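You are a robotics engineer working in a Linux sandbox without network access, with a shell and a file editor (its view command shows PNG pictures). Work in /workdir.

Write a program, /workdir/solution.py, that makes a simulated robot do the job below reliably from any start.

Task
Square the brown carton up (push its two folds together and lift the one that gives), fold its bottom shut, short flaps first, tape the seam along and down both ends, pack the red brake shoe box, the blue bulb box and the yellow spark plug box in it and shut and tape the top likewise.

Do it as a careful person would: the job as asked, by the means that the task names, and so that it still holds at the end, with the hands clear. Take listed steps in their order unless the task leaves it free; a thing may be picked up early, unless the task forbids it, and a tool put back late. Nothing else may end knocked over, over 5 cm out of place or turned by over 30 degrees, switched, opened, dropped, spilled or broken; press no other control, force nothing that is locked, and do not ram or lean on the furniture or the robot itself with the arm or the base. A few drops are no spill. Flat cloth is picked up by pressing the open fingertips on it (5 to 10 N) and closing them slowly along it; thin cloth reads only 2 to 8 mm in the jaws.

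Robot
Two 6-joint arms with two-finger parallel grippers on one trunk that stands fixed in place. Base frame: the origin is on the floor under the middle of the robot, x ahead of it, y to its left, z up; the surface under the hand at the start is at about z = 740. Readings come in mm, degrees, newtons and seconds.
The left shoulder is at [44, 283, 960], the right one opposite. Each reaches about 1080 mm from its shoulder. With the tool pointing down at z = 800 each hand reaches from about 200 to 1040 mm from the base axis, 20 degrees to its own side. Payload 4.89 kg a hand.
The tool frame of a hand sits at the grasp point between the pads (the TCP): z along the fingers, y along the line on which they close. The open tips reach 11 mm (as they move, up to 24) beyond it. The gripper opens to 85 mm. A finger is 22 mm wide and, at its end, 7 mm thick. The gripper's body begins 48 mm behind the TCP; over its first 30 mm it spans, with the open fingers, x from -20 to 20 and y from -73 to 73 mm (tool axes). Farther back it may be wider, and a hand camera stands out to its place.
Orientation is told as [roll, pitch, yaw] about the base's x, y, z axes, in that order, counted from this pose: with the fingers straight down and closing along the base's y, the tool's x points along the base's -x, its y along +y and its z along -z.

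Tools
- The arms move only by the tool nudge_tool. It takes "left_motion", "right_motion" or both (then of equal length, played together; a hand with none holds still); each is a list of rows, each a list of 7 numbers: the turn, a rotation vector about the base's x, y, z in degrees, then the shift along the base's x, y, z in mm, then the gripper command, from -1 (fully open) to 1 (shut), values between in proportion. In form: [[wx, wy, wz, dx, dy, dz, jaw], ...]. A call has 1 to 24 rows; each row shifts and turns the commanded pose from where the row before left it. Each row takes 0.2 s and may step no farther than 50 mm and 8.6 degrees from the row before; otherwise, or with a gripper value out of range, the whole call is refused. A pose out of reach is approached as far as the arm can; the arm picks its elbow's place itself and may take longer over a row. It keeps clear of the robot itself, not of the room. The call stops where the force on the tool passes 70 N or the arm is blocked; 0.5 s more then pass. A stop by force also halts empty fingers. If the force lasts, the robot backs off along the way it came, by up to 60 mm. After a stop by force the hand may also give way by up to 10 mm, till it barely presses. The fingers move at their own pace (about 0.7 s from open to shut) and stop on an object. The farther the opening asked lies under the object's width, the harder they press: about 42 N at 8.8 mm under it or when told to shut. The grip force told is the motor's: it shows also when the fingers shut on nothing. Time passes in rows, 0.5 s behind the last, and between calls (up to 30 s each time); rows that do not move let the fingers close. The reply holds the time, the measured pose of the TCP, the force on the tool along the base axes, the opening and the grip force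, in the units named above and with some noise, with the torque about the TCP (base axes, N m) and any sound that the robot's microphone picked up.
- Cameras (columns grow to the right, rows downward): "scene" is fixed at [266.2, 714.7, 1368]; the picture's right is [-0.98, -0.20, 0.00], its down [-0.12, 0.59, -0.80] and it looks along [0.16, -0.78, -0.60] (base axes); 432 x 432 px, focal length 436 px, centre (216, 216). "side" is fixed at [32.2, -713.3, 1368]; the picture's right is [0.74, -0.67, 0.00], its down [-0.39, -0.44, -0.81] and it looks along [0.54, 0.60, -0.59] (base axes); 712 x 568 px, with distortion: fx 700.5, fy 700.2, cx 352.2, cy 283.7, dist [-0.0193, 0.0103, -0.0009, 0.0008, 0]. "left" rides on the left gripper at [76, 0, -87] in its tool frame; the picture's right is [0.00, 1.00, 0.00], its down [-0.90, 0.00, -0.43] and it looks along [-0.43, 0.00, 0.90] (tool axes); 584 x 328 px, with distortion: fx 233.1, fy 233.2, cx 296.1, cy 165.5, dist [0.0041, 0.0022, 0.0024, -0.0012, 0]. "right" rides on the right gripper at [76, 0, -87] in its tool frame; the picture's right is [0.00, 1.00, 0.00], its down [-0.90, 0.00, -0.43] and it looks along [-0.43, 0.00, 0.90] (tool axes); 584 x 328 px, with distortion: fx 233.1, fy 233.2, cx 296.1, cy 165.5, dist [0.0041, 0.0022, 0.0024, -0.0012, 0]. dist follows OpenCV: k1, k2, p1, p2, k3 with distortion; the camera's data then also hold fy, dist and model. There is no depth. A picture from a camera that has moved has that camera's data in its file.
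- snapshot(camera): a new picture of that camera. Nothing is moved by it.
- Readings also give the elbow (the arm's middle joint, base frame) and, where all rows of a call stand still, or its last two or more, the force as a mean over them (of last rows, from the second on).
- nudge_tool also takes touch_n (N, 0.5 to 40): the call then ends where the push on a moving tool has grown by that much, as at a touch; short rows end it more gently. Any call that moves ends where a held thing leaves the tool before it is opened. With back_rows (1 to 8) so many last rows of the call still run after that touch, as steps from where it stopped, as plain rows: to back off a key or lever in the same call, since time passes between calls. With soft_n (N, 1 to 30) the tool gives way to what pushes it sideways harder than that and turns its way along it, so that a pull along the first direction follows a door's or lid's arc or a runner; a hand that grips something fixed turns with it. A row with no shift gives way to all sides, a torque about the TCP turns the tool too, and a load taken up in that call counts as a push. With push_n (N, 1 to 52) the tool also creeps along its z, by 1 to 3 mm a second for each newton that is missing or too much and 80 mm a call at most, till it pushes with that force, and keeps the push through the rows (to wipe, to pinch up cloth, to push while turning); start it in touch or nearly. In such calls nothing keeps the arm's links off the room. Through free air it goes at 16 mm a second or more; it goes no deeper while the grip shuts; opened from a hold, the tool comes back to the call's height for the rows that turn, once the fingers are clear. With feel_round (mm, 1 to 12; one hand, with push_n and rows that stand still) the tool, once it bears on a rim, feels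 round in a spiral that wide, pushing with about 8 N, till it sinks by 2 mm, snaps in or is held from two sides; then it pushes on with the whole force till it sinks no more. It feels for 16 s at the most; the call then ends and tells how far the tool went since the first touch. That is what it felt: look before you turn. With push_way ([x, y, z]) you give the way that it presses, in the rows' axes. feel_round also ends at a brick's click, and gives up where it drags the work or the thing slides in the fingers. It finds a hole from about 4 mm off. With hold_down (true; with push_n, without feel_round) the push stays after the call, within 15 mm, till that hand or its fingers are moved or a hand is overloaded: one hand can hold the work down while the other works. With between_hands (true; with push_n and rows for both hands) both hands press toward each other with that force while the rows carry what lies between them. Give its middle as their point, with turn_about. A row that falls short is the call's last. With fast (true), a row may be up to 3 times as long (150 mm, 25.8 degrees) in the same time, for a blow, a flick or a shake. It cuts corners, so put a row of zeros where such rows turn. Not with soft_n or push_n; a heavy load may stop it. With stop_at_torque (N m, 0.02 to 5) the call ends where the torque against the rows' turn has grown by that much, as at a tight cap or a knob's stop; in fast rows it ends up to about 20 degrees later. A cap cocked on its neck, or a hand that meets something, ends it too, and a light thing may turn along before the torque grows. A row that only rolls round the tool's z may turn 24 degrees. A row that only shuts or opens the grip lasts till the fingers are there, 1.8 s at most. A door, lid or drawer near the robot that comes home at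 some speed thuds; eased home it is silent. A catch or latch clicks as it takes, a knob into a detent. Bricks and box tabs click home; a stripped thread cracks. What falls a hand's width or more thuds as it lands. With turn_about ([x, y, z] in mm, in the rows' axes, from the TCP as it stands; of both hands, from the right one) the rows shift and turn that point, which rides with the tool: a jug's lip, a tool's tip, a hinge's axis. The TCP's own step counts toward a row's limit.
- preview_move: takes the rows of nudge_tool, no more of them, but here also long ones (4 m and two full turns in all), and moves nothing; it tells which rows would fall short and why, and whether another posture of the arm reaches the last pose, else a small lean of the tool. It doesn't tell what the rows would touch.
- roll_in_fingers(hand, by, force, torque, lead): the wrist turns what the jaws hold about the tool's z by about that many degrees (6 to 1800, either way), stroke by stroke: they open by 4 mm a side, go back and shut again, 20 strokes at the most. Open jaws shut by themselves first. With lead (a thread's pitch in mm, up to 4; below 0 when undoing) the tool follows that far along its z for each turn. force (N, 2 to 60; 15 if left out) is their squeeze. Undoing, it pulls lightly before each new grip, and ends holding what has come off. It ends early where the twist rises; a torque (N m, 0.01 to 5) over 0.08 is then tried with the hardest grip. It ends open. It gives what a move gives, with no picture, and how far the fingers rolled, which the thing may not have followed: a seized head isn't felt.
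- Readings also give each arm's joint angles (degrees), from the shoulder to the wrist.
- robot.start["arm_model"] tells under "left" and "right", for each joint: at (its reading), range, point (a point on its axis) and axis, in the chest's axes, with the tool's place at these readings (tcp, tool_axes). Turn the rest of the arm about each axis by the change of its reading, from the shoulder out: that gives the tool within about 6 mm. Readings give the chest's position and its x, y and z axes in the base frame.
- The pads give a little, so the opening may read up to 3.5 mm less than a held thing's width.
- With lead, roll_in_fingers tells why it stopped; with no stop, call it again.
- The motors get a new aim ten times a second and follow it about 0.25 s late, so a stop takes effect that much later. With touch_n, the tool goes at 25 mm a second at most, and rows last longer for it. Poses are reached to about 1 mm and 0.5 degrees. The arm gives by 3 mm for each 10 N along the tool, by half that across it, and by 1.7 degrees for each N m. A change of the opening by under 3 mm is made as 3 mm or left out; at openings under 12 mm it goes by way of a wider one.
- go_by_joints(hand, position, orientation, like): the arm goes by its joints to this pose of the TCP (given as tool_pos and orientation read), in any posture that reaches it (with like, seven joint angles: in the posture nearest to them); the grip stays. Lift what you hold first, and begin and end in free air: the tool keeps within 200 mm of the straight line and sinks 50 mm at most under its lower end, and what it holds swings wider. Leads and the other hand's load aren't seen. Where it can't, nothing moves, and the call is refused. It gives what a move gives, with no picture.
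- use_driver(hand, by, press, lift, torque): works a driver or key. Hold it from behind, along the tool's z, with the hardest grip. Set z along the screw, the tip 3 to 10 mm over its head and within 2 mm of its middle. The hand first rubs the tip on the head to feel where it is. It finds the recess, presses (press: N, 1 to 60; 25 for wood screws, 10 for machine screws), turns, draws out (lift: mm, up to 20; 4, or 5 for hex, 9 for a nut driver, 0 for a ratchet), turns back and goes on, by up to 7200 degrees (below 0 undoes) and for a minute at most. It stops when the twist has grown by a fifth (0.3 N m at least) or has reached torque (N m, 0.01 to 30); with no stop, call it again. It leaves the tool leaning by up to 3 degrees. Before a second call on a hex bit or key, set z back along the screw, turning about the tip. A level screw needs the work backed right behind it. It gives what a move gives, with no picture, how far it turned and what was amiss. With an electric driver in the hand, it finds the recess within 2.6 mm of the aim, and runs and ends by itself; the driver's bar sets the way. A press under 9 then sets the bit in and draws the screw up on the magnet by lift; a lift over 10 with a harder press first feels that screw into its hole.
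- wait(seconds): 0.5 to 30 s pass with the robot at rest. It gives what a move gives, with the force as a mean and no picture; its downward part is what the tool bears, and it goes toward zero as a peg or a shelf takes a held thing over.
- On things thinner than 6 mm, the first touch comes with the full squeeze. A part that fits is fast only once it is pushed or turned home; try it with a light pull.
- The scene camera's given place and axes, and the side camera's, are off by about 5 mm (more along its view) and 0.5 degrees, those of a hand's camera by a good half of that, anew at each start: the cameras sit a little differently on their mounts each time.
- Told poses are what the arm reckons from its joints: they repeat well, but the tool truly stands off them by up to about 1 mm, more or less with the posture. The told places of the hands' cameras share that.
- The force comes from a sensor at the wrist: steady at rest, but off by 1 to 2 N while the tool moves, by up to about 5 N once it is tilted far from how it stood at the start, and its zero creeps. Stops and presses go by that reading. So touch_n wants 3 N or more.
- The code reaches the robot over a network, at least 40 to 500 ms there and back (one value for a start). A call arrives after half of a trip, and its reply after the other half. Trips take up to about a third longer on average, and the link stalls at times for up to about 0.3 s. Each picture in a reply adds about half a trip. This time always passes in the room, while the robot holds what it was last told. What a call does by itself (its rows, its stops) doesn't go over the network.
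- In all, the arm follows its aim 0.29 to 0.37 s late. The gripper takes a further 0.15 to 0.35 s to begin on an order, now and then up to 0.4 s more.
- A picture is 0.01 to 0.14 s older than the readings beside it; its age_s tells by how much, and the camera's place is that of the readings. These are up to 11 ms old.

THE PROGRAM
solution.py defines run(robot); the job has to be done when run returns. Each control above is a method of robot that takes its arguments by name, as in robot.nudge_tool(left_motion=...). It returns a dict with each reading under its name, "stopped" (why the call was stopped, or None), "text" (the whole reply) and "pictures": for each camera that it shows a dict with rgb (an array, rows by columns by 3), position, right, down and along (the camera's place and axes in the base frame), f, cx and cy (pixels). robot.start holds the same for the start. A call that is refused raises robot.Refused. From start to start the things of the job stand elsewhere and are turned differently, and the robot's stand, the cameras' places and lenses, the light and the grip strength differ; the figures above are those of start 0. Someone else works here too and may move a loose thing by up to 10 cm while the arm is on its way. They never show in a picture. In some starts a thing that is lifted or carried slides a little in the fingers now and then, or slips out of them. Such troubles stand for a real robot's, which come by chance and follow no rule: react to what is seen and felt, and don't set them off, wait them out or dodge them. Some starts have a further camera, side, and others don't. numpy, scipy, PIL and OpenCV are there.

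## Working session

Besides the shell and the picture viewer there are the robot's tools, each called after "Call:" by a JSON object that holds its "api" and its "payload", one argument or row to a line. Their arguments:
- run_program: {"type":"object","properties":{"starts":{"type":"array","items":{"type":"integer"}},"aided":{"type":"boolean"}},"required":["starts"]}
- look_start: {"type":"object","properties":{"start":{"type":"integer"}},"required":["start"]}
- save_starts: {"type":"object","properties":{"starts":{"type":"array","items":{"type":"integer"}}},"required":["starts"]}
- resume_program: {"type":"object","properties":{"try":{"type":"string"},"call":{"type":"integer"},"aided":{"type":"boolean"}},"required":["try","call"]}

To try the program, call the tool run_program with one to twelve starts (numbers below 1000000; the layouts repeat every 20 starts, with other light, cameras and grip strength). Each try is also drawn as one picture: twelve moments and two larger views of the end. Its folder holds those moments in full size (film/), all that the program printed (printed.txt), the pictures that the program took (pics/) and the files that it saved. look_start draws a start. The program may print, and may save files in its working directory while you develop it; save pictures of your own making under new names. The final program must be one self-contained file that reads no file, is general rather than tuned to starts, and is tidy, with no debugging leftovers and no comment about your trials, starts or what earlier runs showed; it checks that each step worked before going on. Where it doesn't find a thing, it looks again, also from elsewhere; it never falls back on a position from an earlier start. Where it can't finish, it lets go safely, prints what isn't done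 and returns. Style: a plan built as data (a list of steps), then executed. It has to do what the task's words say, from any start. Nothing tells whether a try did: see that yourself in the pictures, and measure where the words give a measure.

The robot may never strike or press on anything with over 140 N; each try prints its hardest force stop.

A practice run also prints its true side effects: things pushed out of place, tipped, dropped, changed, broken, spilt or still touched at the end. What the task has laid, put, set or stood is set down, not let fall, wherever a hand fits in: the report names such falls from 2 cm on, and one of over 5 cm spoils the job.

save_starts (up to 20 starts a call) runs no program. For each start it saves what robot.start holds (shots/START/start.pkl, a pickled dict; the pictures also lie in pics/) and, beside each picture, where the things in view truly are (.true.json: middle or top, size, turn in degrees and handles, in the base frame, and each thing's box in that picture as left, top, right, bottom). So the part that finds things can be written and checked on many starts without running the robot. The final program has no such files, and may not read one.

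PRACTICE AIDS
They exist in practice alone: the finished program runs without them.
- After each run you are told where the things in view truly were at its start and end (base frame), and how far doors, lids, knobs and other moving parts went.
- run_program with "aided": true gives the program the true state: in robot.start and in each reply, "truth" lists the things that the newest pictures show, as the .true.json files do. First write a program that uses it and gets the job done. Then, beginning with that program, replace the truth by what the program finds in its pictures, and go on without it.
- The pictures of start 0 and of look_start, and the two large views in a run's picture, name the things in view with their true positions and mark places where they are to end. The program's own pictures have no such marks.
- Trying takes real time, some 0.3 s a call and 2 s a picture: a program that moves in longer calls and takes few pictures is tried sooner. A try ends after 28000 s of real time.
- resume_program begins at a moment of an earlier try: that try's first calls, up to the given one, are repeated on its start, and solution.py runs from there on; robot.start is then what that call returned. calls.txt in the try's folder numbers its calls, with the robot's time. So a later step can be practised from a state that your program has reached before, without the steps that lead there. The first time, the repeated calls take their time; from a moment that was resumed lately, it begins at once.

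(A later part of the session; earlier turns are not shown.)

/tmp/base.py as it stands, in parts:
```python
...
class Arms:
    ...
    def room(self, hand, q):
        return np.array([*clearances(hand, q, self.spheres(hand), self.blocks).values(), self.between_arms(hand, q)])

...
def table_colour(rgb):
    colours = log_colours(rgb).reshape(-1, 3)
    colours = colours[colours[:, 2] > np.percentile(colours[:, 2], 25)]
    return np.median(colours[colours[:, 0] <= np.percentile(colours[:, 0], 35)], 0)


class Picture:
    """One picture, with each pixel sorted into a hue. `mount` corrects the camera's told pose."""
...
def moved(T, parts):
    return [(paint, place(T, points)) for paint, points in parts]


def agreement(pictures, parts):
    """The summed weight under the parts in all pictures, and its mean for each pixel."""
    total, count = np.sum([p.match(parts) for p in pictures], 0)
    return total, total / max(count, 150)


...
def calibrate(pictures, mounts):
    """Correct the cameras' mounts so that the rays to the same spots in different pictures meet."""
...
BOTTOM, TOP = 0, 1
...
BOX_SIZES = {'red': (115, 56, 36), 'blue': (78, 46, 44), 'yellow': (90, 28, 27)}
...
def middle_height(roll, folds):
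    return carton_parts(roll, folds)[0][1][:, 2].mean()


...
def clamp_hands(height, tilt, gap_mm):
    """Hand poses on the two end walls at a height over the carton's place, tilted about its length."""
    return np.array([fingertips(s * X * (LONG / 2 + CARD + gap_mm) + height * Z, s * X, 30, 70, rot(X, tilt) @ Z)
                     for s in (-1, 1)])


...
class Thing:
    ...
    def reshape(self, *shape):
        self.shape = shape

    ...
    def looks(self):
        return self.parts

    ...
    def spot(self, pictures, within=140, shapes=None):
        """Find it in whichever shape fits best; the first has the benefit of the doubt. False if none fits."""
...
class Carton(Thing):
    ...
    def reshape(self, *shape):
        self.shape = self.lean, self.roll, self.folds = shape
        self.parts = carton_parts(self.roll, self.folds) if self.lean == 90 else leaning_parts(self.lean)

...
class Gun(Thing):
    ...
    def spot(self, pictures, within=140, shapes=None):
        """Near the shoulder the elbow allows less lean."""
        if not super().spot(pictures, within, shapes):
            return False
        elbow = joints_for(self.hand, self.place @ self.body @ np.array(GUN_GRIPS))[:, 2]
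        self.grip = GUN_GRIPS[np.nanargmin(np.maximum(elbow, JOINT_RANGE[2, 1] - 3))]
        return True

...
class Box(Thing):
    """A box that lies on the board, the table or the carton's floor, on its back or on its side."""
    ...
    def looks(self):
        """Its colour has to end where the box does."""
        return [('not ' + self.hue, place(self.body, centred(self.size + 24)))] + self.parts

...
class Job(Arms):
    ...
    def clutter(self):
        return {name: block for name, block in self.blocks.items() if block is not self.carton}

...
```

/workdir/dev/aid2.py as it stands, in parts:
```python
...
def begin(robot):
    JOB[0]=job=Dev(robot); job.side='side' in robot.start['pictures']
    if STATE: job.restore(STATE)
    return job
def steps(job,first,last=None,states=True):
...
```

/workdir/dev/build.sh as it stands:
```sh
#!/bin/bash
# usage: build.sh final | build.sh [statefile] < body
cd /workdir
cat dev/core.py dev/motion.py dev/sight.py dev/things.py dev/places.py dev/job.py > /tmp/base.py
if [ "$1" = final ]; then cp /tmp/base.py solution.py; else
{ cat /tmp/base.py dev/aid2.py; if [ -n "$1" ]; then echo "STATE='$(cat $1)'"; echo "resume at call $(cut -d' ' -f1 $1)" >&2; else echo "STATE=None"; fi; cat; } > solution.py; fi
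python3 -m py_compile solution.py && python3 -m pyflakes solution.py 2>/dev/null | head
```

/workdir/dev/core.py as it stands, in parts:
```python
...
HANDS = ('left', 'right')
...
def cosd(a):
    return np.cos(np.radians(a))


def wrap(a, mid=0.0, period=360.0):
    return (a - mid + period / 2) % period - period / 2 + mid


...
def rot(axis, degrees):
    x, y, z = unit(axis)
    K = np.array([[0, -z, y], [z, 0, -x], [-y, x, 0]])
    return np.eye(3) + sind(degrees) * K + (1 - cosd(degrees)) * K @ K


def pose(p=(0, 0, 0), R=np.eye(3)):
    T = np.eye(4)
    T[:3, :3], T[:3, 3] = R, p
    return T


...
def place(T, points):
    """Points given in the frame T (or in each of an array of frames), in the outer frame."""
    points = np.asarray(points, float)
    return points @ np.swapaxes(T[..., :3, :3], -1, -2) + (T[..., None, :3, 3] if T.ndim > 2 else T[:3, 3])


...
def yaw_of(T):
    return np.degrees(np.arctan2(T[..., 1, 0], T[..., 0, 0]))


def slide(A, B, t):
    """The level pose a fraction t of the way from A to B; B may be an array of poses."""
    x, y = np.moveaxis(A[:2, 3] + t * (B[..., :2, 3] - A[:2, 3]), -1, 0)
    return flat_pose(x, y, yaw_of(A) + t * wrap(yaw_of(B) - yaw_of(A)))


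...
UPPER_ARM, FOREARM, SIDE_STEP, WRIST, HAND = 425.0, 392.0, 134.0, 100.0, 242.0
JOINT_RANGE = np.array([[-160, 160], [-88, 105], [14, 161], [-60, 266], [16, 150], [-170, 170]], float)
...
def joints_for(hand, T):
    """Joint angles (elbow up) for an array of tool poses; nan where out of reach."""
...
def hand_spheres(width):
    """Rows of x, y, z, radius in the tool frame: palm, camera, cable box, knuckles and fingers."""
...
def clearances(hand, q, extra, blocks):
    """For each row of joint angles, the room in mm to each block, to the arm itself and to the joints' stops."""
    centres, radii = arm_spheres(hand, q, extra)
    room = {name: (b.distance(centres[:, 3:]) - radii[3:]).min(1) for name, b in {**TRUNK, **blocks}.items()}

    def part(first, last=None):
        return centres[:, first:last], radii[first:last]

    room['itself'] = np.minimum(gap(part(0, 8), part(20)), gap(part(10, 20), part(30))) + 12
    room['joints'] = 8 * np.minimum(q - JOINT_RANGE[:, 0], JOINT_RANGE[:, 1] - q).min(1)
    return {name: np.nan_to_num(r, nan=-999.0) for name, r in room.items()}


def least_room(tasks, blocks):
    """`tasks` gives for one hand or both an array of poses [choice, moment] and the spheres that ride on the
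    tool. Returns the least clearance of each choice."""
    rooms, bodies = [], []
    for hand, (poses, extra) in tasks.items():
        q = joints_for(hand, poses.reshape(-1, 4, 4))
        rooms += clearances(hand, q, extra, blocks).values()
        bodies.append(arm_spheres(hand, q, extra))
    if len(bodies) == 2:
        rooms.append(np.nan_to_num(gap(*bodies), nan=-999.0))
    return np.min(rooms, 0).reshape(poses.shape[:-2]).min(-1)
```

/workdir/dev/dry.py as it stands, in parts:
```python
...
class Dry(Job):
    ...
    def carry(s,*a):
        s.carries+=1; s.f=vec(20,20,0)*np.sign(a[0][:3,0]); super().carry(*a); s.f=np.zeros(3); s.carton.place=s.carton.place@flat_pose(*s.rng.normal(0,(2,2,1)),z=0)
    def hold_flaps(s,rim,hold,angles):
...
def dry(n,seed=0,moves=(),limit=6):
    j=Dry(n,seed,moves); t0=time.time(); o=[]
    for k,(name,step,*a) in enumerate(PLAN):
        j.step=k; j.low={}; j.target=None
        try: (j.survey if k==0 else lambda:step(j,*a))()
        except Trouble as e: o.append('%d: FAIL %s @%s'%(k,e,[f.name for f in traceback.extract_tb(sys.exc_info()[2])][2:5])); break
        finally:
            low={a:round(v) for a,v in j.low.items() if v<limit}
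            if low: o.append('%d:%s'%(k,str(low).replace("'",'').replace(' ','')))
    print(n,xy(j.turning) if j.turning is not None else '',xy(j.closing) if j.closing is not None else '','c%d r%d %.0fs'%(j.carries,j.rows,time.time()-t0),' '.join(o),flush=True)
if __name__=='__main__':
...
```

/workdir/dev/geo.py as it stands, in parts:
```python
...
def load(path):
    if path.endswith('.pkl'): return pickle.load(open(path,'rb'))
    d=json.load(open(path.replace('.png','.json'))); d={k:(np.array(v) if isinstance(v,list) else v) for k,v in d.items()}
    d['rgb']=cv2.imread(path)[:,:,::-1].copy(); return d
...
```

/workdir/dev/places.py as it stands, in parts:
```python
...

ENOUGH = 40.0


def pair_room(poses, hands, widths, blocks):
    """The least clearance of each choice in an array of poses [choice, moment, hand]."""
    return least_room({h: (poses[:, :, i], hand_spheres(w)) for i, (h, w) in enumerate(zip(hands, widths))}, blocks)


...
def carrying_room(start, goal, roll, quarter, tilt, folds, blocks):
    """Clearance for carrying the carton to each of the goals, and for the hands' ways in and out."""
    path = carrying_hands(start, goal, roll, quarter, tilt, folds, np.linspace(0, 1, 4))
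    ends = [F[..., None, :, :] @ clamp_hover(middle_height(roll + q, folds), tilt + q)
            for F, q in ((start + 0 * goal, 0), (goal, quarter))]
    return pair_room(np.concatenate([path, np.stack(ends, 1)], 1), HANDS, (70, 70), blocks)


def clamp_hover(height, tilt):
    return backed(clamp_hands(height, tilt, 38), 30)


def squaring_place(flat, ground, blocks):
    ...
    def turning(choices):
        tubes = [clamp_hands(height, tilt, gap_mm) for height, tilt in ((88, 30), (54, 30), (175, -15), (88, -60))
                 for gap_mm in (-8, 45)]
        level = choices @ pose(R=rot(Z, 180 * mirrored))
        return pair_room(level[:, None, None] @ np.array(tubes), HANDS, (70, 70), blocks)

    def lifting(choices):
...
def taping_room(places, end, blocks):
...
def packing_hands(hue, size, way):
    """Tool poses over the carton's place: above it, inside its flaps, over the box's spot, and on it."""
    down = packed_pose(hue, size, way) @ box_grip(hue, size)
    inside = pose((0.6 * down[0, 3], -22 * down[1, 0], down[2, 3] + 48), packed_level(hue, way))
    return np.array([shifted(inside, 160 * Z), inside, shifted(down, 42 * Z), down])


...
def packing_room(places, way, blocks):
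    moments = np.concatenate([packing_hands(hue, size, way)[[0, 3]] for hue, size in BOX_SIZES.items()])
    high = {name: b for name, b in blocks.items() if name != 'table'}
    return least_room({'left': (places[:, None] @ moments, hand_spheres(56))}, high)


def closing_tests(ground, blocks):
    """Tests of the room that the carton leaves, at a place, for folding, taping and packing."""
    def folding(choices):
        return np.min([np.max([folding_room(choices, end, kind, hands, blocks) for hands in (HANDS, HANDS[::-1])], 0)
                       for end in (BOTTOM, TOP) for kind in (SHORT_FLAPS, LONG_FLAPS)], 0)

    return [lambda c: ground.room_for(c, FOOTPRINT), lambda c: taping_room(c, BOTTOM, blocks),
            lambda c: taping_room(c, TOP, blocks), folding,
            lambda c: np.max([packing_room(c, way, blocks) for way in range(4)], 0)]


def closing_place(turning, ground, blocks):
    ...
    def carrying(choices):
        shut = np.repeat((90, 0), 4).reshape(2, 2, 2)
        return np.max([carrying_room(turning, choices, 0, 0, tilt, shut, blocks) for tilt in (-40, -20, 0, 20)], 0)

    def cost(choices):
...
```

```bash
cd /workdir; cat > /tmp/sub.py <<'E'
def sub(f,a,b,n=1):
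    s=open(f).read(); assert a in s,(f,a); open(f,'w').write(s.replace(a,b) if n==0 else s.replace(a,b,n))
E
python3 - <<'E'
exec(open('/tmp/sub.py').read())
sub('dev/core.py',"        q = joints_for(hand, poses.reshape(-1, 4, 4))\n","        q = np.unwrap(joints_for(hand, poses), period=360, axis=-2).reshape(-1, 6)\n")
sub('dev/core.py',"""tool. Returns the least clearance of each choice.""","""tool. Returns the least clearance of each choice; the joints have to get from each moment to the next.""")
sub('dev/places.py',"""    ends = [F[..., None, :, :] @ clamp_hover(middle_height(roll + q, folds), tilt + q)
            for F, q in ((start + 0 * goal, 0), (goal, quarter))]
    return pair_room(np.concatenate([path, np.stack(ends, 1)], 1), HANDS, (70, 70), blocks)
""","""    come, go = (F[:, None, None] @ clamp_hover(middle_height(roll + q, folds), tilt + q)
                for F, q in ((start + 0 * goal, 0), (goal, quarter)))
    return pair_room(np.concatenate([come, path, go], 1), HANDS, (70, 70), blocks)
""")
sub('dev/places.py',"np.linspace(0, 1, 4))","np.linspace(0, 1, 5))")
sub('dev/places.py',"""    moments = np.concatenate([packing_hands(hue, size, way)[[0, 3]] for hue, size in BOX_SIZES.items()])
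""","""    moments = np.array([packing_hands(hue, size, way)[[0, 3]] for hue, size in BOX_SIZES.items()])
""")
sub('dev/places.py',"""(places[:, None] @ moments, hand_spheres(56))}, high)""","""(places[:, None, None] @ moments, hand_spheres(56))}, high).min(1)""")
sub('dev/dry.py',"s.carries+=1;","s.carries+=1; s.cl=getattr(s,'cl',[])+[(s.step,int(a[1]),int(a[2]),round(carrying_room(s.carton.place,a[0][None],s.carton.roll,a[1],a[2],s.carton.folds,s.clutter())[0]))];")
sub('dev/dry.py',"' '.join(o),flush=True)","' '.join(o),str(getattr(j,'cl','')).replace(' ',''),flush=True)")
E
dev/build.sh final; export OMP_NUM_THREADS=1; python3 dev/dry.py 0 1 2 3 4 5 6 7 8 9 > /tmp/o1.txt & python3 dev/dry.py 10 11 12 13 14 15 16 17 18 19 > /tmp/o2.txt; wait; cat /tmp/o1.txt /tmp/o2.txt
```

```text
0 (412, -153, -63) (446, -173, -129) c6 r1775 25s  [(2,-90,30,41),(2,0,-30,69),(6,0,-15,56),(6,90,-60,39),(6,90,-60,22),(6,0,-30,24)]
1 (401, -203, -60) (428, -182, -126) c1 r139 10s 1:{r.joints3:0} 2: FAIL a pose is out of reach of the right hand @['stand', 'carry', 'carry'] [(2,-90,30,-6)]
2 (585, -250, -80) (569, -118, -157) c5 r1784 58s 6:{l.ground:4} [(2,-90,45,60),(2,0,15,78),(6,-90,45,36),(6,-90,60,21),(6,0,0,24)]
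3 (447, -223, -60) (432, -176, -129) c6 r1760 21s 1:{l.ground:-2} [(2,-90,30,7),(2,0,-30,64),(6,0,-15,40),(6,90,-60,7),(6,90,-60,7),(6,0,-30,18)]
4 (440, -319, -93) (441, -187, -129) c6 r1796 19s 1:{l.ground*:3,l.ground:-10} 6:{r.ground:3} [(2,-90,15,42),(2,0,-15,40),(6,0,-15,60),(6,90,-75,38),(6,90,-60,23),(6,0,-30,24)]
5 (503, -257, -60) (468, -235, -136) c6 r1763 20s 1:{l.ground*:5,l.ground:3} 6:{r.leaflet*:0,l.ground:3} [(2,-90,30,11),(2,0,-15,52),(6,0,-15,62),(6,90,-60,11),(6,90,-60,0),(6,0,-30,18)]
6 (544, -247, -80) (441, -187, -129) c4 r1718 24s  [(2,-90,45,29),(6,90,-45,36),(6,90,-60,33),(6,0,-30,35)]
7 (522, -161, -60) (440, -115, -126) c4 r1670 24s  [(2,-90,45,30),(6,0,-15,64),(6,-90,30,35),(6,-90,45,28)]
8 (524, -281, -60) (476, -217, -136) c6 r1765 21s 1:{l.ground:1} 2:{r.joints6*:3} 6:{r.joints6:3} [(2,-90,30,3),(2,0,-15,52),(6,0,-15,65),(6,90,-60,3),(6,90,-60,3),(6,0,-30,27)]
9 (433, -337, -93) (438, -190, -129) c6 r1780 18s 1:{r.ground:-3,r.leaflet:-4} 6:{r.ground*:4,r.tapegun*:4,r.ground:6} [(2,-90,15,21),(2,0,-15,40),(6,0,-15,57),(6,90,-75,19),(6,90,-75,4),(6,0,-30,23)]
10 (546, -336, -73) (441, -187, -129) c6 r1793 25s 1:{l.ground:-5} [(2,-90,30,44),(2,0,-15,40),(6,0,-15,60),(6,-90,30,48),(6,-90,30,24),(6,0,-30,22)]
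11 (433, -251, -90) (410, -164, -126) c5 r1713 17s 1:{l.ground:-9,r.ground:4,r.tapegun:1} 6:{r.ground:3} [(2,-90,30,30),(2,0,-30,51),(6,90,-60,20),(6,90,-60,14),(6,0,-30,18)]
12 (578, -232, -83) (435, -151, -126) c4 r1687 23s 1:{r.tapegun:5} [(2,-90,45,50),(6,0,-15,57),(6,-90,45,69),(6,-90,45,34)]
13 (512, -161, -93) (411, -138, -122) c6 r1775 21s  [(2,-90,30,39),(2,0,-30,66),(6,0,-15,49),(6,90,-60,33),(6,90,-60,23),(6,0,-30,31)]
14 (454, -239, -63) (446, -173, -129) c6 r1758 24s 1:{r.ground:-2,r.tapegun:-4} [(2,-90,30,9),(2,0,-30,69),(6,0,-15,56),(6,90,-60,9),(6,90,-60,9),(6,0,-30,23)]
15 (486, -282, -70) (450, -208, -132) c6 r1786 21s 1:{r.ground:-3,r.tapegun:-2} [(2,-90,30,27),(2,0,-15,47),(6,0,-15,57),(6,90,-75,32),(6,90,-60,25),(6,0,-30,22)]
16 (416, -103, -57) (511, -46, -150) c5 r1792 21s 1:{r.leaflet:-2} [(2,-90,30,48),(2,0,0,65),(6,-90,45,37),(6,-90,45,18),(6,0,0,24)]
17 (510, -282, -70) (381, -106, -122) c6 r1769 23s 1:{l.ground:-2} [(2,-90,30,46),(2,0,-30,54),(6,0,-30,62),(6,-90,30,50),(6,-90,30,24),(6,0,-30,30)]
18 (547, -268, -83) (468, -232, -136) c6 r1754 21s 1:{l.ground:-4} [(2,-90,30,52),(2,0,-15,52),(6,0,-15,62),(6,-90,45,69),(6,-90,45,32),(6,0,-30,33)]
19 (392, -240, -80) (441, -191, -129) c6 r1783 23s 1:{l.ground:-4} 6:{l.ground:3} [(2,-90,15,41),(2,0,-15,44),(6,0,-15,59),(6,90,-75,45),(6,90,-75,13),(6,0,-30,22)]
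```

```bash
cd /workdir; python3 - <<'E'
exec(open('/tmp/sub.py').read())
sub('dev/core.py','''    """The level pose a fraction t of the way from A to B; B may be an array of poses."""
    x, y = np.moveaxis(A[:2, 3] + t * (B[..., :2, 3] - A[:2, 3]), -1, 0)
''','''    """The level pose a fraction t of the way from A to B, which may be arrays of poses."""
    x, y = np.moveaxis((A + t * (B - A))[..., :2, 3], -1, 0)
''')
sub('dev/places.py',"""        tubes = [clamp_hands(height, tilt, gap_mm) for height, tilt in ((88, 30), (54, 30), (175, -15), (88, -60))
                 for gap_mm in (-8, 45)]
        level = choices @ pose(R=rot(Z, 180 * mirrored))
        return pair_room(level[:, None, None] @ np.array(tubes), HANDS, (70, 70), blocks)
""","""        level = choices @ pose(R=rot(Z, 180 * mirrored))
        return np.min([carrying_room(level, level, roll, -90, 30, BOTTOM_SHUT, blocks) for roll in (180, 90)], 0)
""")
sub('dev/places.py',"""        shut = np.repeat((90, 0), 4).reshape(2, 2, 2)
        return np.max([carrying_room(turning, choices, 0, 0, tilt, shut, blocks) for tilt in (-40, -20, 0, 20)], 0)
""","""        return np.max([carrying_room(turning, choices, 0, 0, t, BOTTOM_SHUT, blocks) for t in (-45, -30, 0, 15)], 0)
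""")
sub('dev/places.py',"ENOUGH = 40.0\n","ENOUGH = 40.0\nBOTTOM_SHUT = np.repeat((90, 0), 4).reshape(2, 2, 2)\n")
E
dev/build.sh final; export OMP_NUM_THREADS=1; python3 dev/dry.py 0 1 2 3 4 5 6 7 8 9 > /tmp/o1.txt & python3 dev/dry.py 10 11 12 13 14 15 16 17 18 19 > /tmp/o2.txt; wait; cat /tmp/o1.txt /tmp/o2.txt
```

```text
0 (396, -161, -70) (433, -160, -126) c5 r1736 25s  [(2,-90,30,60),(2,0,-30,68),(6,0,-15,55),(6,-90,30,38),(6,-90,30,24)]
1 (512, -265, -90) (437, -163, -126) c4 r1676 21s 1:{l.ground:-2,r.joints3:0} [(2,-90,45,18),(6,0,-15,65),(6,-90,45,47),(6,-90,30,21)]
2 (588, -308, -63) (581, -120, -157) c1 r141 49s 2: FAIL a pose is out of reach of the right hand @['stand', 'carry', 'carry'] [(2,-90,45,-60)]
3 (549, -311, -83) (423, -133, -126) c5 r1740 19s 1:{l.ground:-2} 2:{r.ground:4} 6:{l.ground:3,r.ground:4} [(2,-90,30,21),(6,0,-30,66),(6,-90,30,50),(6,-90,30,20),(6,0,-30,18)]
4 (458, -258, -93) (441, -187, -129) c6 r1783 22s 1:{l.ground*:3,l.ground:-10} [(2,-90,30,31),(2,0,-15,40),(6,0,-15,60),(6,-90,30,35),(6,-90,30,10),(6,0,-30,33)]
5 (546, -251, -90) (446, -178, -129) c4 r1679 23s 1:{l.ground*:5,l.ground:3} [(2,-90,45,34),(6,0,-15,62),(6,-90,45,54),(6,-90,45,34)]
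6 (481, -259, -80) (429, -155, -126) c6 r1783 22s  [(2,-90,30,52),(2,0,-30,67),(6,0,-15,47),(6,-90,30,58),(6,-90,30,24),(6,0,-30,36)]
7 (522, -197, -70) (394, -50, -119) c5 r1754 26s  [(2,-90,30,28),(6,0,-15,76),(6,-90,45,53),(6,-90,30,24),(6,0,-30,24)]
8 (546, -240, -87) (463, -196, -133) c6 r1763 27s 1:{l.ground:1} [(2,-90,30,40),(2,0,-15,41),(6,0,-15,62),(6,-90,45,57),(6,-90,45,24),(6,0,-30,27)]
9 (548, -337, -90) (429, -191, -126) c4 r1693 16s 1:{r.ground:-3,r.leaflet:-4} [(2,-90,45,29),(6,0,-15,58),(6,-90,45,48),(6,-90,45,28)]
10 (487, -269, -90) (429, -173, -126) c4 r1736 21s 1:{l.ground:-5} [(2,-90,45,25),(6,90,-45,25),(6,90,-60,24),(6,0,-30,31)]
11 (494, -258, -90) (420, -154, -129) c5 r1733 19s 1:{l.ground:-3,r.ground:4,r.tapegun:1} [(2,-90,15,39),(2,0,-30,56),(6,90,-45,9),(6,90,-75,14),(6,0,-30,18)]
12 (510, -211, -87) (435, -151, -126) c4 r1684 22s 1:{r.tapegun:5} [(2,-90,45,38),(6,0,-15,57),(6,-90,45,57),(6,-90,45,34)]
13 (482, -223, -77) (429, -155, -126) c4 r1709 19s 6:{r.ground:4} [(2,-90,45,18),(6,90,-45,18),(6,90,-60,23),(6,0,-30,31)]
14 (533, -233, -93) (446, -173, -129) c4 r1675 22s 1:{r.ground:-2,r.tapegun:-4} [(2,-90,45,48),(6,0,-15,59),(6,-90,45,59),(6,-90,45,28)]
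15 (385, -190, -70) (435, -187, -126) c6 r1773 26s 1:{r.ground:-3,r.tapegun:-2} [(2,-90,30,27),(2,0,-15,56),(6,0,-15,65),(6,90,-60,27),(6,90,-60,21),(6,0,-15,20)]
16 (401, -91, -57) (458, -191, -136) c6 r1767 29s 1:{r.leaflet:-2} [(2,-90,30,59),(2,0,-30,65),(6,0,-30,68),(6,-90,45,33),(6,-90,45,28),(6,0,-30,24)]
17 (480, -216, -83) (416, -142, -129) c4 r1677 28s 1:{l.ground:-2} [(2,-90,45,20),(6,90,-45,23),(6,90,-60,25),(6,0,-30,20)]
18 (515, -233, -87) (463, -199, -133) c6 r1764 23s 1:{l.ground:-4} [(2,-90,15,42),(2,0,-15,44),(6,0,-15,65),(6,-90,45,53),(6,-90,30,24),(6,0,-30,33)]
19 (528, -247, -87) (435, -169, -126) c4 r1690 21s 1:{l.ground:-4} [(2,-90,45,47),(6,0,-15,66),(6,-90,45,49),(6,-90,45,34)]
```

```bash
cd /workdir; python3 - <<'E'
exec(open('/tmp/sub.py').read())
sub('dev/places.py',"""        return np.min([carrying_room(level, level, roll, -90, 30, BOTTOM_SHUT, blocks) for roll in (180, 90)], 0)
""","""        return np.max([np.minimum(*[carrying_room(level, level, roll, -90, tilt, BOTTOM_SHUT, blocks)
                                    for roll in (180, 90)]) for tilt in (30, 45)], 0)
""")
E
dev/build.sh final; export OMP_NUM_THREADS=1; python3 dev/dry.py 2 1 > /tmp/o1.txt & 
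python3 - <<'E'
import pickle,numpy as np
L=pickle.load(open('dev/layouts.pkl','rb'))
for n in (4,10,18,19,9,1,2):
    print(n)
    for k,v in L[n].items():
        if 'carton ' in k: continue
        print('   ',k,np.round(v['centre']),v.get('size'),v.get('yaw'))
E
wait; cat /tmp/o1.txt
```

```text
4
    red brake shoe box [474. 174. 776.] [115.0, 56.0, 36.0] -45.0
2 (611, -278, -67) (581, -120, -157) c2 r472 51s 5: FAIL a pose is out of reach of the right hand @['tape', 'travel', 'travel'] [(2,-90,45,19),(2,0,15,77)]
1 (530, -269, -90) (450, -140, -129) c4 r1668 21s 1:{l.ground:-2,r.joints3:0} [(2,-90,45,15),(6,0,-15,54),(6,-90,45,43),(6,-90,45,14)]Traceback (most recent call last):
  File "<stdin>", line 7, in <module>
KeyError: 'centre'
```

```bash
cd /workdir; for r in 046_start24 046_start22 046_start20 045_start14; do echo $r; grep -n -B2 -A2 "held" runs/$r/log.txt | cut -c1-150 | grep -v "^--" | grep -E "fit carton|held" | head -14; done; python3 - <<'E'
import pickle,numpy as np
L=pickle.load(open('dev/layouts.pkl','rb'))
for n in (4,2):
    print(n)
    for k,v in L[n].items():
        if 'carton ' in k or 'centre' not in v: continue
        print('   ',k,np.round(v['centre']),v.get('size'),v.get('yaw'))
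E
```

```text
046_start24
48-[103 242s]   fit carton (90,-180,[88,88,53,53,0,0,0,0]) (427, -186, -126) q0.94 n61092 err [-1.5, 1.3] 0.1
49:[110 258s] held [0.4, 0.1, -3.1]
50-[113 260s]   fit carton (90,-180,[90,90,90,90,0,0,0,0]) (423, -184, -123) q0.90 n125519 err [-0.5, 0.5] -0.7
58:[161 348s] held [0.3, 0.5, -2.6]
126-[345 720s]   fit carton (90,0,[90,90,90,90,71,71,53,53]) (428, -184, -126) q0.85 n53127 err [0.5, 4.4] 0.1
127:[352 735s] held [-0.1, 0.6, -5.0]
128-[355 737s]   fit carton (90,0,[90,90,90,90,90,90,90,90]) (429, -188, -127) q0.92 n130602 err [1.6, 0.3] -1.3
136:[404 827s] held [0.2, 0.7, -5.1]
046_start22
52-[120 301s]   fit carton (90,-180,[88,88,53,53,0,0,0,0]) (554, -110, 28) q0.94 n59450 err [-3.4, -0.4] 0.8
53:[127 316s] held [-0.6, 0.0, -2.4]
54-[130 318s]   fit carton (90,-180,[90,90,90,90,0,0,0,0]) (554, -107, -151) q0.91 n126326 err [-1.8, 0.4] -0.2
68-[173 398s]   fit carton (90,-180,[90,90,90,90,0,0,0,0]) (507, -152, 175) q0.58 n48463 err [-53.5, -40.1] -29.8
69-[176 401s]   fit carton (90,-180,[90,90,90,90,0,0,0,0]) (506, -153, 175) q0.59 n48594 err [-53.6, -40.9] -30.1
70:[183 416s] held [-0.9, 0.8, -3.7]
71-[189 427s]   fit carton (90,-180,[90,90,90,90,0,0,0,0]) (630, -112, 11) q0.90 n37883 err [3.2, 0.0] -0.6
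72-[192 432s]   fit carton (90,-180,[90,90,90,90,0,0,0,0]) (627, -111, -167) q0.86 n45100 err [-0.0, 0.7] 0.5
046_start20
47-[101 228s]   fit carton (90,-180,[88,88,53,53,0,0,0,0]) (451, -175, -132) q0.93 n59751 err [-2.6, -0.2] 0.5
48:[108 243s] held [-0.4, -0.8, -2.1]
49-[111 245s]   fit carton (90,-180,[90,90,90,90,0,0,0,0]) (448, -170, 53) q0.91 n124414 err [0.5, -0.1] -0.7
50-[115 249s]   fit carton (90,-180,[90,90,90,90,0,0,0,0]) (448, -170, -127) q0.90 n125017 err [0.3, -0.3] -0.7
59:[170 341s] held [-1.0, 0.2, -38.2]
045_start14
4
    red brake shoe box [474. 174. 776.] [115.0, 56.0, 36.0] -45.0
    blue bulb box [407. 115. 780.] [78.0, 46.0, 44.0] -49.0
    yellow spark plug box [343.  59. 771.] [90.0, 28.0, 27.0] -52.0
    spares board [407. 115. 749.] [160.0, 280.0, 18.0] -49.0
    right top flap [ 472. -367.  745.] None None
    back top flap [ 467. -332.  752.] None None
    water tub [766. 200. 767.] [175.0, 135.0, 55.0] -90.0
    right wall [ 384. -388.  745.] None None
    back wall [ 376. -354.  752.] None None
    red tape gun [ 430. -648.  769.] [307.0, 125.0, 58.0] -7.0
    left top flap [ 416. -133.  749.] None None
    front top flap [ 428. -167.  742.] None None
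    right bottom flap [ 297. -409.  745.] None None
    back bottom flap [ 285. -376.  752.] None None
    brown carton [ 337. -189.  742.] [240.0, 101.0, 4.0] -76.0
    yellow duster [ 609. -843.  762.] None None
    left wall [ 328. -154.  749.] None None
2
    brown carton [ 583. -195.  742.] [240.0, 101.0, 4.0] -66.0
    red brake shoe box [582.  99. 776.] [115.0, 56.0, 36.0] 121.0
    blue bulb box [662. 141. 780.] [78.0, 46.0, 44.0] 118.0
    yellow spark plug box [738. 180. 771.] [90.0, 28.0, 27.0] 114.0
    back bottom flap [ 568. -388.  752.] None None
    right bottom flap [ 586. -419.  745.] None None
    back wall [ 654. -350.  752.] None None
    spares board [662. 141. 749.] [160.0, 280.0, 18.0] 118.0
    red tape gun [ 667. -613.  769.] [307.0, 125.0, 58.0] 0.0
    back top flap [ 739. -311.  752.] None None
    front bottom flap [ 498. -234.  742.] None None
    left bottom flap [ 487. -200.  749.] None None
    left wall [ 569. -163.  749.] None None
    front top flap [ 669. -156.  742.] None None
    left top flap [ 651. -126.  749.] None None
    yellow duster [ 859. -793.  762.] None None
    right wall [ 668. -382.  745.] None None
    right top flap [ 750. -344.  745.] None Nonegrep: runs/045_start14/log.txt: No such file or directory
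```

```bash
cd /workdir; python3 - <<'E'
exec(open('/tmp/sub.py').read())
sub('dev/core.py',"""    return {name: np.nan_to_num(r, nan=-999.0)""","""    room['reach'] = (UPPER_ARM + FOREARM) * (cosd(JOINT_RANGE[2, 0] / 2) - cosd(q[:, 2] / 2))
    return {name: np.nan_to_num(r, nan=-999.0)""")
sub('dev/places.py',"lambda c: taping_room(c, BOTTOM, blocks),","lambda c: taping_room(c @ SWAY, BOTTOM, blocks),")
sub('dev/places.py',"ENOUGH = 40.0\n","ENOUGH = 40.0\n# Standing on its open flaps, the carton turns a little as the long flaps are pressed shut.\nSWAY = pose(R=rot(Z, 3))\n")
E
dev/build.sh final; export OMP_NUM_THREADS=1; python3 dev/dry.py 0 1 2 3 4 5 6 7 8 > /tmp/o1.txt & python3 dev/dry.py 9 10 11 12 13 14 15 16 17 18 19 > /tmp/o2.txt; wait; cat /tmp/o1.txt /tmp/o2.txt
```

```text
0 (421, -119, -63) (433, -160, -129) c4 r1706 26s  [(2,-90,45,31),(6,0,-30,68),(6,-90,45,27),(6,-90,45,34)]
1 (530, -269, -90) (437, -145, -129) c4 r1678 25s 1:{l.ground:-2,r.joints3:0} [(2,-90,45,15),(6,0,-30,67),(6,-90,45,43),(6,-90,45,14)]
2 (611, -278, -67) (564, -105, -160) c5 r1815 56s 12:{r.itself:0} [(2,-90,45,19),(2,0,30,68),(6,-90,45,32),(6,-90,45,21),(6,0,15,23)]
3 (549, -311, -83) (420, -136, -129) c6 r1784 23s 1:{l.ground:-2} 6:{l.ground:3,r.ground:4} [(2,-90,15,32),(2,0,-30,63),(6,0,-30,66),(6,-90,45,47),(6,-90,30,21),(6,0,-30,18)]
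4 (487, -276, -90) (438, -154, -129) c5 r1733 22s 1:{l.ground*:3,l.ground:-10} [(2,-90,45,15),(6,0,-15,40),(6,0,0,96),(6,-90,45,19),(6,-90,45,16)]
5 (560, -258, -90) (453, -168, -133) c5 r1700 19s 1:{l.ground*:5,l.ground:3} [(2,-90,30,53),(2,0,-30,53),(6,90,-45,15),(6,90,-75,21),(6,0,-30,31)]
6 (505, -251, -80) (432, -140, -129) c4 r1707 19s  [(2,-90,45,31),(6,90,-45,31),(6,90,-75,31),(6,0,-30,38)]
7 (585, -174, -83) (400, -72, -122) c4 r1722 24s  [(2,-90,30,43),(6,0,-15,63),(6,-90,45,57),(6,-90,45,27)]
8 (564, -258, -87) (468, -181, -136) c6 r1739 28s 1:{l.ground:1} [(2,-90,45,39),(2,0,-30,18),(6,0,-30,39),(6,-90,45,63),(6,-90,45,34),(6,0,-30,33)]
9 (523, -319, -87) (451, -186, -133) c6 r1764 28s 1:{l.ground:1,r.ground:-3,r.leaflet:-4} 6:{r.ground:2} [(2,-90,30,41),(2,0,-30,45),(6,0,-15,39),(6,-90,45,24),(6,-90,45,19),(6,0,-30,25)]
10 (498, -287, -90) (434, -160, -129) c4 r1723 21s 1:{l.ground:-5} [(2,-90,45,20),(6,90,-45,24),(6,90,-60,23),(6,0,-30,24)]
11 (494, -258, -90) (410, -128, -129) c5 r1723 21s 1:{l.ground:-3,r.ground:4,r.tapegun:1} [(2,-90,15,39),(2,0,-30,52),(6,90,-60,16),(6,90,-75,14),(6,0,-30,17)]
12 (528, -211, -87) (422, -128, -126) c4 r1669 22s 1:{r.tapegun:5} [(2,-90,45,44),(6,0,-30,65),(6,-90,45,66),(6,-90,45,34)]
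13 (487, -215, -80) (423, -115, -126) c4 r1686 23s  [(2,-90,45,28),(6,90,-45,38),(6,90,-60,25),(6,0,-30,32)]
14 (540, -240, -93) (433, -142, -129) c4 r1658 24s 1:{r.ground:-2,r.tapegun:-4} [(2,-90,45,44),(6,0,-30,66),(6,-90,45,58),(6,-90,45,34)]
15 (528, -319, -90) (449, -163, -132) c6 r1765 20s 1:{r.ground:-3,r.tapegun:-2} 6:{r.ground:5} [(2,-90,30,33),(2,0,-30,64),(6,0,-30,68),(6,-90,45,48),(6,-90,45,15),(6,0,-30,24)]
16 (405, -97, -57) (450, -163, -136) c6 r1766 30s 1:{r.leaflet:-2} [(2,-90,30,57),(2,0,-30,42),(6,0,-30,64),(6,-90,45,25),(6,-90,30,22),(6,0,-30,20)]
17 (498, -216, -83) (410, -128, -129) c4 r1679 23s 1:{l.ground:-2} [(2,-90,45,21),(6,90,-45,24),(6,90,-60,24),(6,0,-30,19)]
18 (533, -283, -87) (468, -186, -136) c6 r1753 29s 1:{l.ground:-4} [(2,-90,30,46),(2,0,-15,16),(6,0,-15,37),(6,-90,45,61),(6,-90,45,34),(6,0,-30,31)]
19 (528, -240, -87) (432, -136, -129) c4 r1679 24s 1:{l.ground:-4} [(2,-90,45,47),(6,0,-30,65),(6,-90,45,51),(6,-90,45,34)]
```

```bash
cd /workdir; cat dev/t_box.py dev/ld.py; ls runs/046_start20 | head -30; ls runs | tail -20
```

```text
exec(open('dev/ld.py').read()); LAY=pickle.load(open('dev/layouts.pkl','rb'))
NAME={'red':'red brake shoe box','blue':'blue bulb box','yellow':'yellow spark plug box'}
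for s in range(20):
    d=f'runs/0{34 if s<10 else 35}_start{s}/'; t=table_colour(L(d+'left0')['rgb']); o='%2d '%s
    for names in (('left0','left1'),('board',)):
        ps=[Picture(L(d+n),t,np.eye(4)) for n in names]
        for k in BOX_SIZES:
            b=Box(k); T,tot,q=b.best_fit(ps,140); u=LAY[s][NAME[k]]
            o+='%s %.2f %4.1f %4.1f|'%(k[0],q,np.linalg.norm(T[:2,3]-u['centre'][:2]),wrap(yaw_of(T)-u['yaw'],0,180)) if T is not None else k+' none|'
        o+='  '
    print(o)
import sys,json,pickle,time,glob; exec(open('/tmp/base.py').read())
def L(p):
    d=json.load(open(p+'.json')); d={k:(np.array(v) if k in('position','right','down','along','dist') else v) for k,v in d.items()}; d['rgb']=cv2.imread(p+'.png')[:,:,::-1].copy(); return d
def P(p,tint=None,mount=None):
    d=L(p); q=Picture(d,np.array(d['tint']) if tint is None else tint,np.array(d['mount']) if mount is None else mount); q.d=d; q.T={t['name'].replace('brown carton ',''):t for t in d['truth'] or []}; return q
COL={'table':(0,160,0),'card':(200,150,90),'wood':(240,220,170),'tape':(255,120,0),'red':(255,0,0),'blue':(0,0,255),'yellow':(255,255,0),'grey':(70,70,70),'white':(255,255,255)}
def hueimg(p): return np.uint8(sum(p.hues[k][...,None]*np.array(c) for k,c in COL.items()).clip(0,255))
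def draw(p,parts,col=(255,0,255),img=None,k=1):
    img=cv2.resize(p.rgb,None,fx=k,fy=k,interpolation=cv2.INTER_CUBIC) if img is None else img
    for _,pts in parts: cv2.polylines(img,[cv2.convexHull(np.int32(np.clip(((p.project(pts)+.5)*k-.5)*16,-1e5,1e5)))],True,col,1,cv2.LINE_AA,4)
    return img
def show(ims,cols=2):
    ims=list(ims)
    while len(ims)%cols: ims.append(0*ims[0])
    cv2.imwrite('/tmp/m.png',np.vstack([np.hstack(ims[r:r+cols]) for r in range(0,len(ims),cols)])[:,:,::-1])
c003l.json
c003l.png
c004r.json
c004r.png
c007l.json
c007l.png
c008r.json
c008r.png
c013l.json
c013l.png
c014r.json
c014r.png
c017l.json
c017l.png
c018r.json
c018r.png
c023l.json
c023l.png
c024r.json
c024r.png
c043l.json
c043l.png
c044r.json
c044r.png
c052l.json
c052l.png
c053r.json
c053r.png
c056l.json
c056l.png
035_start17
035_start18
035_start19
036_start2
037_start2
038_start1
038_start15
038_start2
038_start4
038_start9
039_start14
040_start14
041_start14
042_start14
043_start14
044_start14
045_start14
046_start20
046_start22
046_start24
```

```bash
cd /workdir; cat > dev/t_sur.py <<'E'
# the survey's finds on the first 8 pictures of runs
exec(open('dev/ld.py').read())
NAME={'red':'red brake shoe box','blue':'blue bulb box','yellow':'yellow spark plug box'}
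for r in sys.argv[1:]:
    fs=sorted(glob.glob('runs/%s/c0*.png'%r))[:8]; D=[L(f[:-4]) for f in fs]; T={}
    for d in D: T.update({t['name']:t for t in d['truth'] or []})
    tint={h:table_colour(np.vstack([d['rgb'] for d in D if d['hand']==h])) for h in HANDS}; M={h:np.eye(4) for h in HANDS}
    ps=[Picture(d,tint[d['hand']],M[d['hand']]) for d in D]; calibrate(ps,list(M.values())); o=r+' '
    for k in BOX_SIZES:
        b=Box(k); ok=b.spot(ps); u=T.get(NAME[k]); q=agreement(ps,moved(b.place,b.looks()))[1] if ok else 0
        o+='%s %s %.2f %4.1f %4.1f|'%(k[0],b.shape,q,np.linalg.norm(b.place[:2,3]-u['centre'][:2]),wrap(yaw_of(b.place)-u['yaw'],0,180)) if ok and u else k+' none|'
    print(o)
E
export OMP_NUM_THREADS=1; python3 dev/t_sur.py 046_start20 046_start22 046_start24 & python3 dev/t_box.py; wait
```

```text
 0 r 0.71  2.7 -0.2|b 0.79  2.9 -1.6|y 0.79  3.3 -0.5|  r 0.80  2.5  0.1|b 0.82  3.2  0.4|y 0.69  2.4 -1.0|  
 1 r 0.78  8.6 -0.3|b 0.78  7.4  0.3|y 0.77  8.0 -0.5|  r 0.74  6.0  0.3|b 0.83  7.5  0.8|y 0.76  8.7  0.3|  
 2 r 0.66  1.8  0.7|b 0.72  3.1 -0.4|y 0.51  2.4 -4.6|  r 0.77  2.5  0.9|b 0.82  2.0  0.4|y 0.63  1.0 -1.4|  
 3 r 0.86  3.1  0.0|b 0.79  4.3  0.4|y 0.73  4.9  1.0|  r 0.85  2.0  0.9|b 0.83  2.4  0.7|y 0.72  4.1  0.9|  
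 4 r 0.77  5.1 -1.1|b 0.83  1.0 -0.5|y 0.78  0.4  0.9|  r 0.78  6.8  0.2|b 0.82  2.4  1.4|y 0.78  0.9  0.3|  
 5 r 0.81  2.5 -0.7|b 0.77  3.1 -0.8|y 0.68  3.5  2.1|  r 0.82  2.8  0.7|b 0.82  2.2 -1.0|y 0.67  2.1  0.5|  
 6 r 0.80  4.5 -1.5|b 0.81  3.6  0.6|y 0.78  3.4 -0.2|  r 0.79  4.6  0.2|b 0.84  2.9  0.2|y 0.74  2.2  1.1|  
 7 r 0.75  2.2 -0.6|b 0.73  2.9  1.4|y 0.78  2.5 -0.2|  r 0.72  4.6  0.2|b 0.82  2.2  0.2|y 0.76  2.0 -0.5|  
 8 r 0.85  0.6  0.6|b 0.77  0.4  0.0|y 0.67  1.6  4.4|  r 0.84  3.1  0.5|b 0.85  1.7 -0.4|y 0.68  1.9  0.6|  
 9 r 0.82  8.3  0.5|b 0.82  8.5  1.1|y 0.69  9.5  0.8|  r 0.86  6.8  0.2|b 0.84  6.2  0.2|y 0.68  5.3  1.6|  
10 r 0.81  3.7  0.8|b 0.80  2.7 -0.2|y 0.71  2.2  0.6|  r 0.78  6.1  0.4|b 0.81  1.4  0.7|y 0.73  1.0  0.9|  
11 r 0.78  3.8 -1.1|b 0.81  2.6 -1.4|y 0.71  3.2  1.7|  r 0.73  4.6 -3.3|b 0.82  3.0  0.8|y 0.75  2.7  0.5|  
12 r 0.84  4.9  0.8|b 0.78  4.7 -0.3|y 0.63  5.9 -2.8|  r 0.80  3.8  1.3|b 0.81  3.8 -0.7|y 0.64  4.4 -1.2|  
13 r 0.78  7.8 -0.2|b 0.79  5.7  0.3|y 0.82  6.0 -0.1|  r 0.78  5.7 -1.4|b 0.84  4.4  0.5|y 0.75  4.4 -0.6|  
14 r 0.82  4.2  0.8|b 0.70  3.4  1.0|y 0.61  3.8  0.3|  r 0.82  5.1  0.3|b 0.82  3.7  0.7|y 0.60  3.2 -0.7|  
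15 r 0.78  8.7 -0.9|b 0.79  7.9 -0.8|y 0.67  8.0  0.9|  r 0.74  6.3  0.8|b 0.82  6.9  0.1|y 0.69  7.7  1.4|  
16 r 0.67  9.0 -0.6|b 0.69  8.6 -0.3|y 0.61  7.2 -0.6|  r 0.78  8.4 -1.4|b 0.83  5.9 -1.5|y 0.77  4.5 -0.1|  
17 r 0.78  5.0 -0.2|b 0.80  4.8  1.3|y 0.82  5.0 -0.2|  r 0.80  4.9 -0.5|b 0.84  4.6 -0.3|y 0.76  6.3 -0.3|  
18 r 0.79  4.1  1.9|b 0.81  4.0  1.9|y 0.71  3.4  0.5|  r 0.73  4.3 -0.3|b 0.82  3.2 -1.5|y 0.71  3.1  0.6|  
19 r 0.75  3.1 -1.4|b 0.80  2.1 -1.2|y 0.75  2.5 -0.9|  r 0.73  3.1 -0.7|b 0.84  2.6  0.3|y 0.74  4.0 -0.1|  
046_start20 r (18.0, False) 0.58  2.5  0.6|b (18.0, False) 0.71  2.3 -1.4|y (18.0, False) 0.63  1.5 -0.4|
046_start22 r (18.0, False) 0.68  0.2  0.7|b (18.0, False) 0.72  0.8 -0.4|y (18.0, False) 0.59  1.0  4.9|
046_start24 r (18.0, False) 0.75  3.8 -2.1|b (18.0, False) 0.79  1.6  0.5|y (18.0, False) 0.71  3.1  0.1|
```

```bash
cd /workdir; dev/build.sh <<'E'
def run(robot): steps(begin(robot),0)
E
```

```text
(no output)
```

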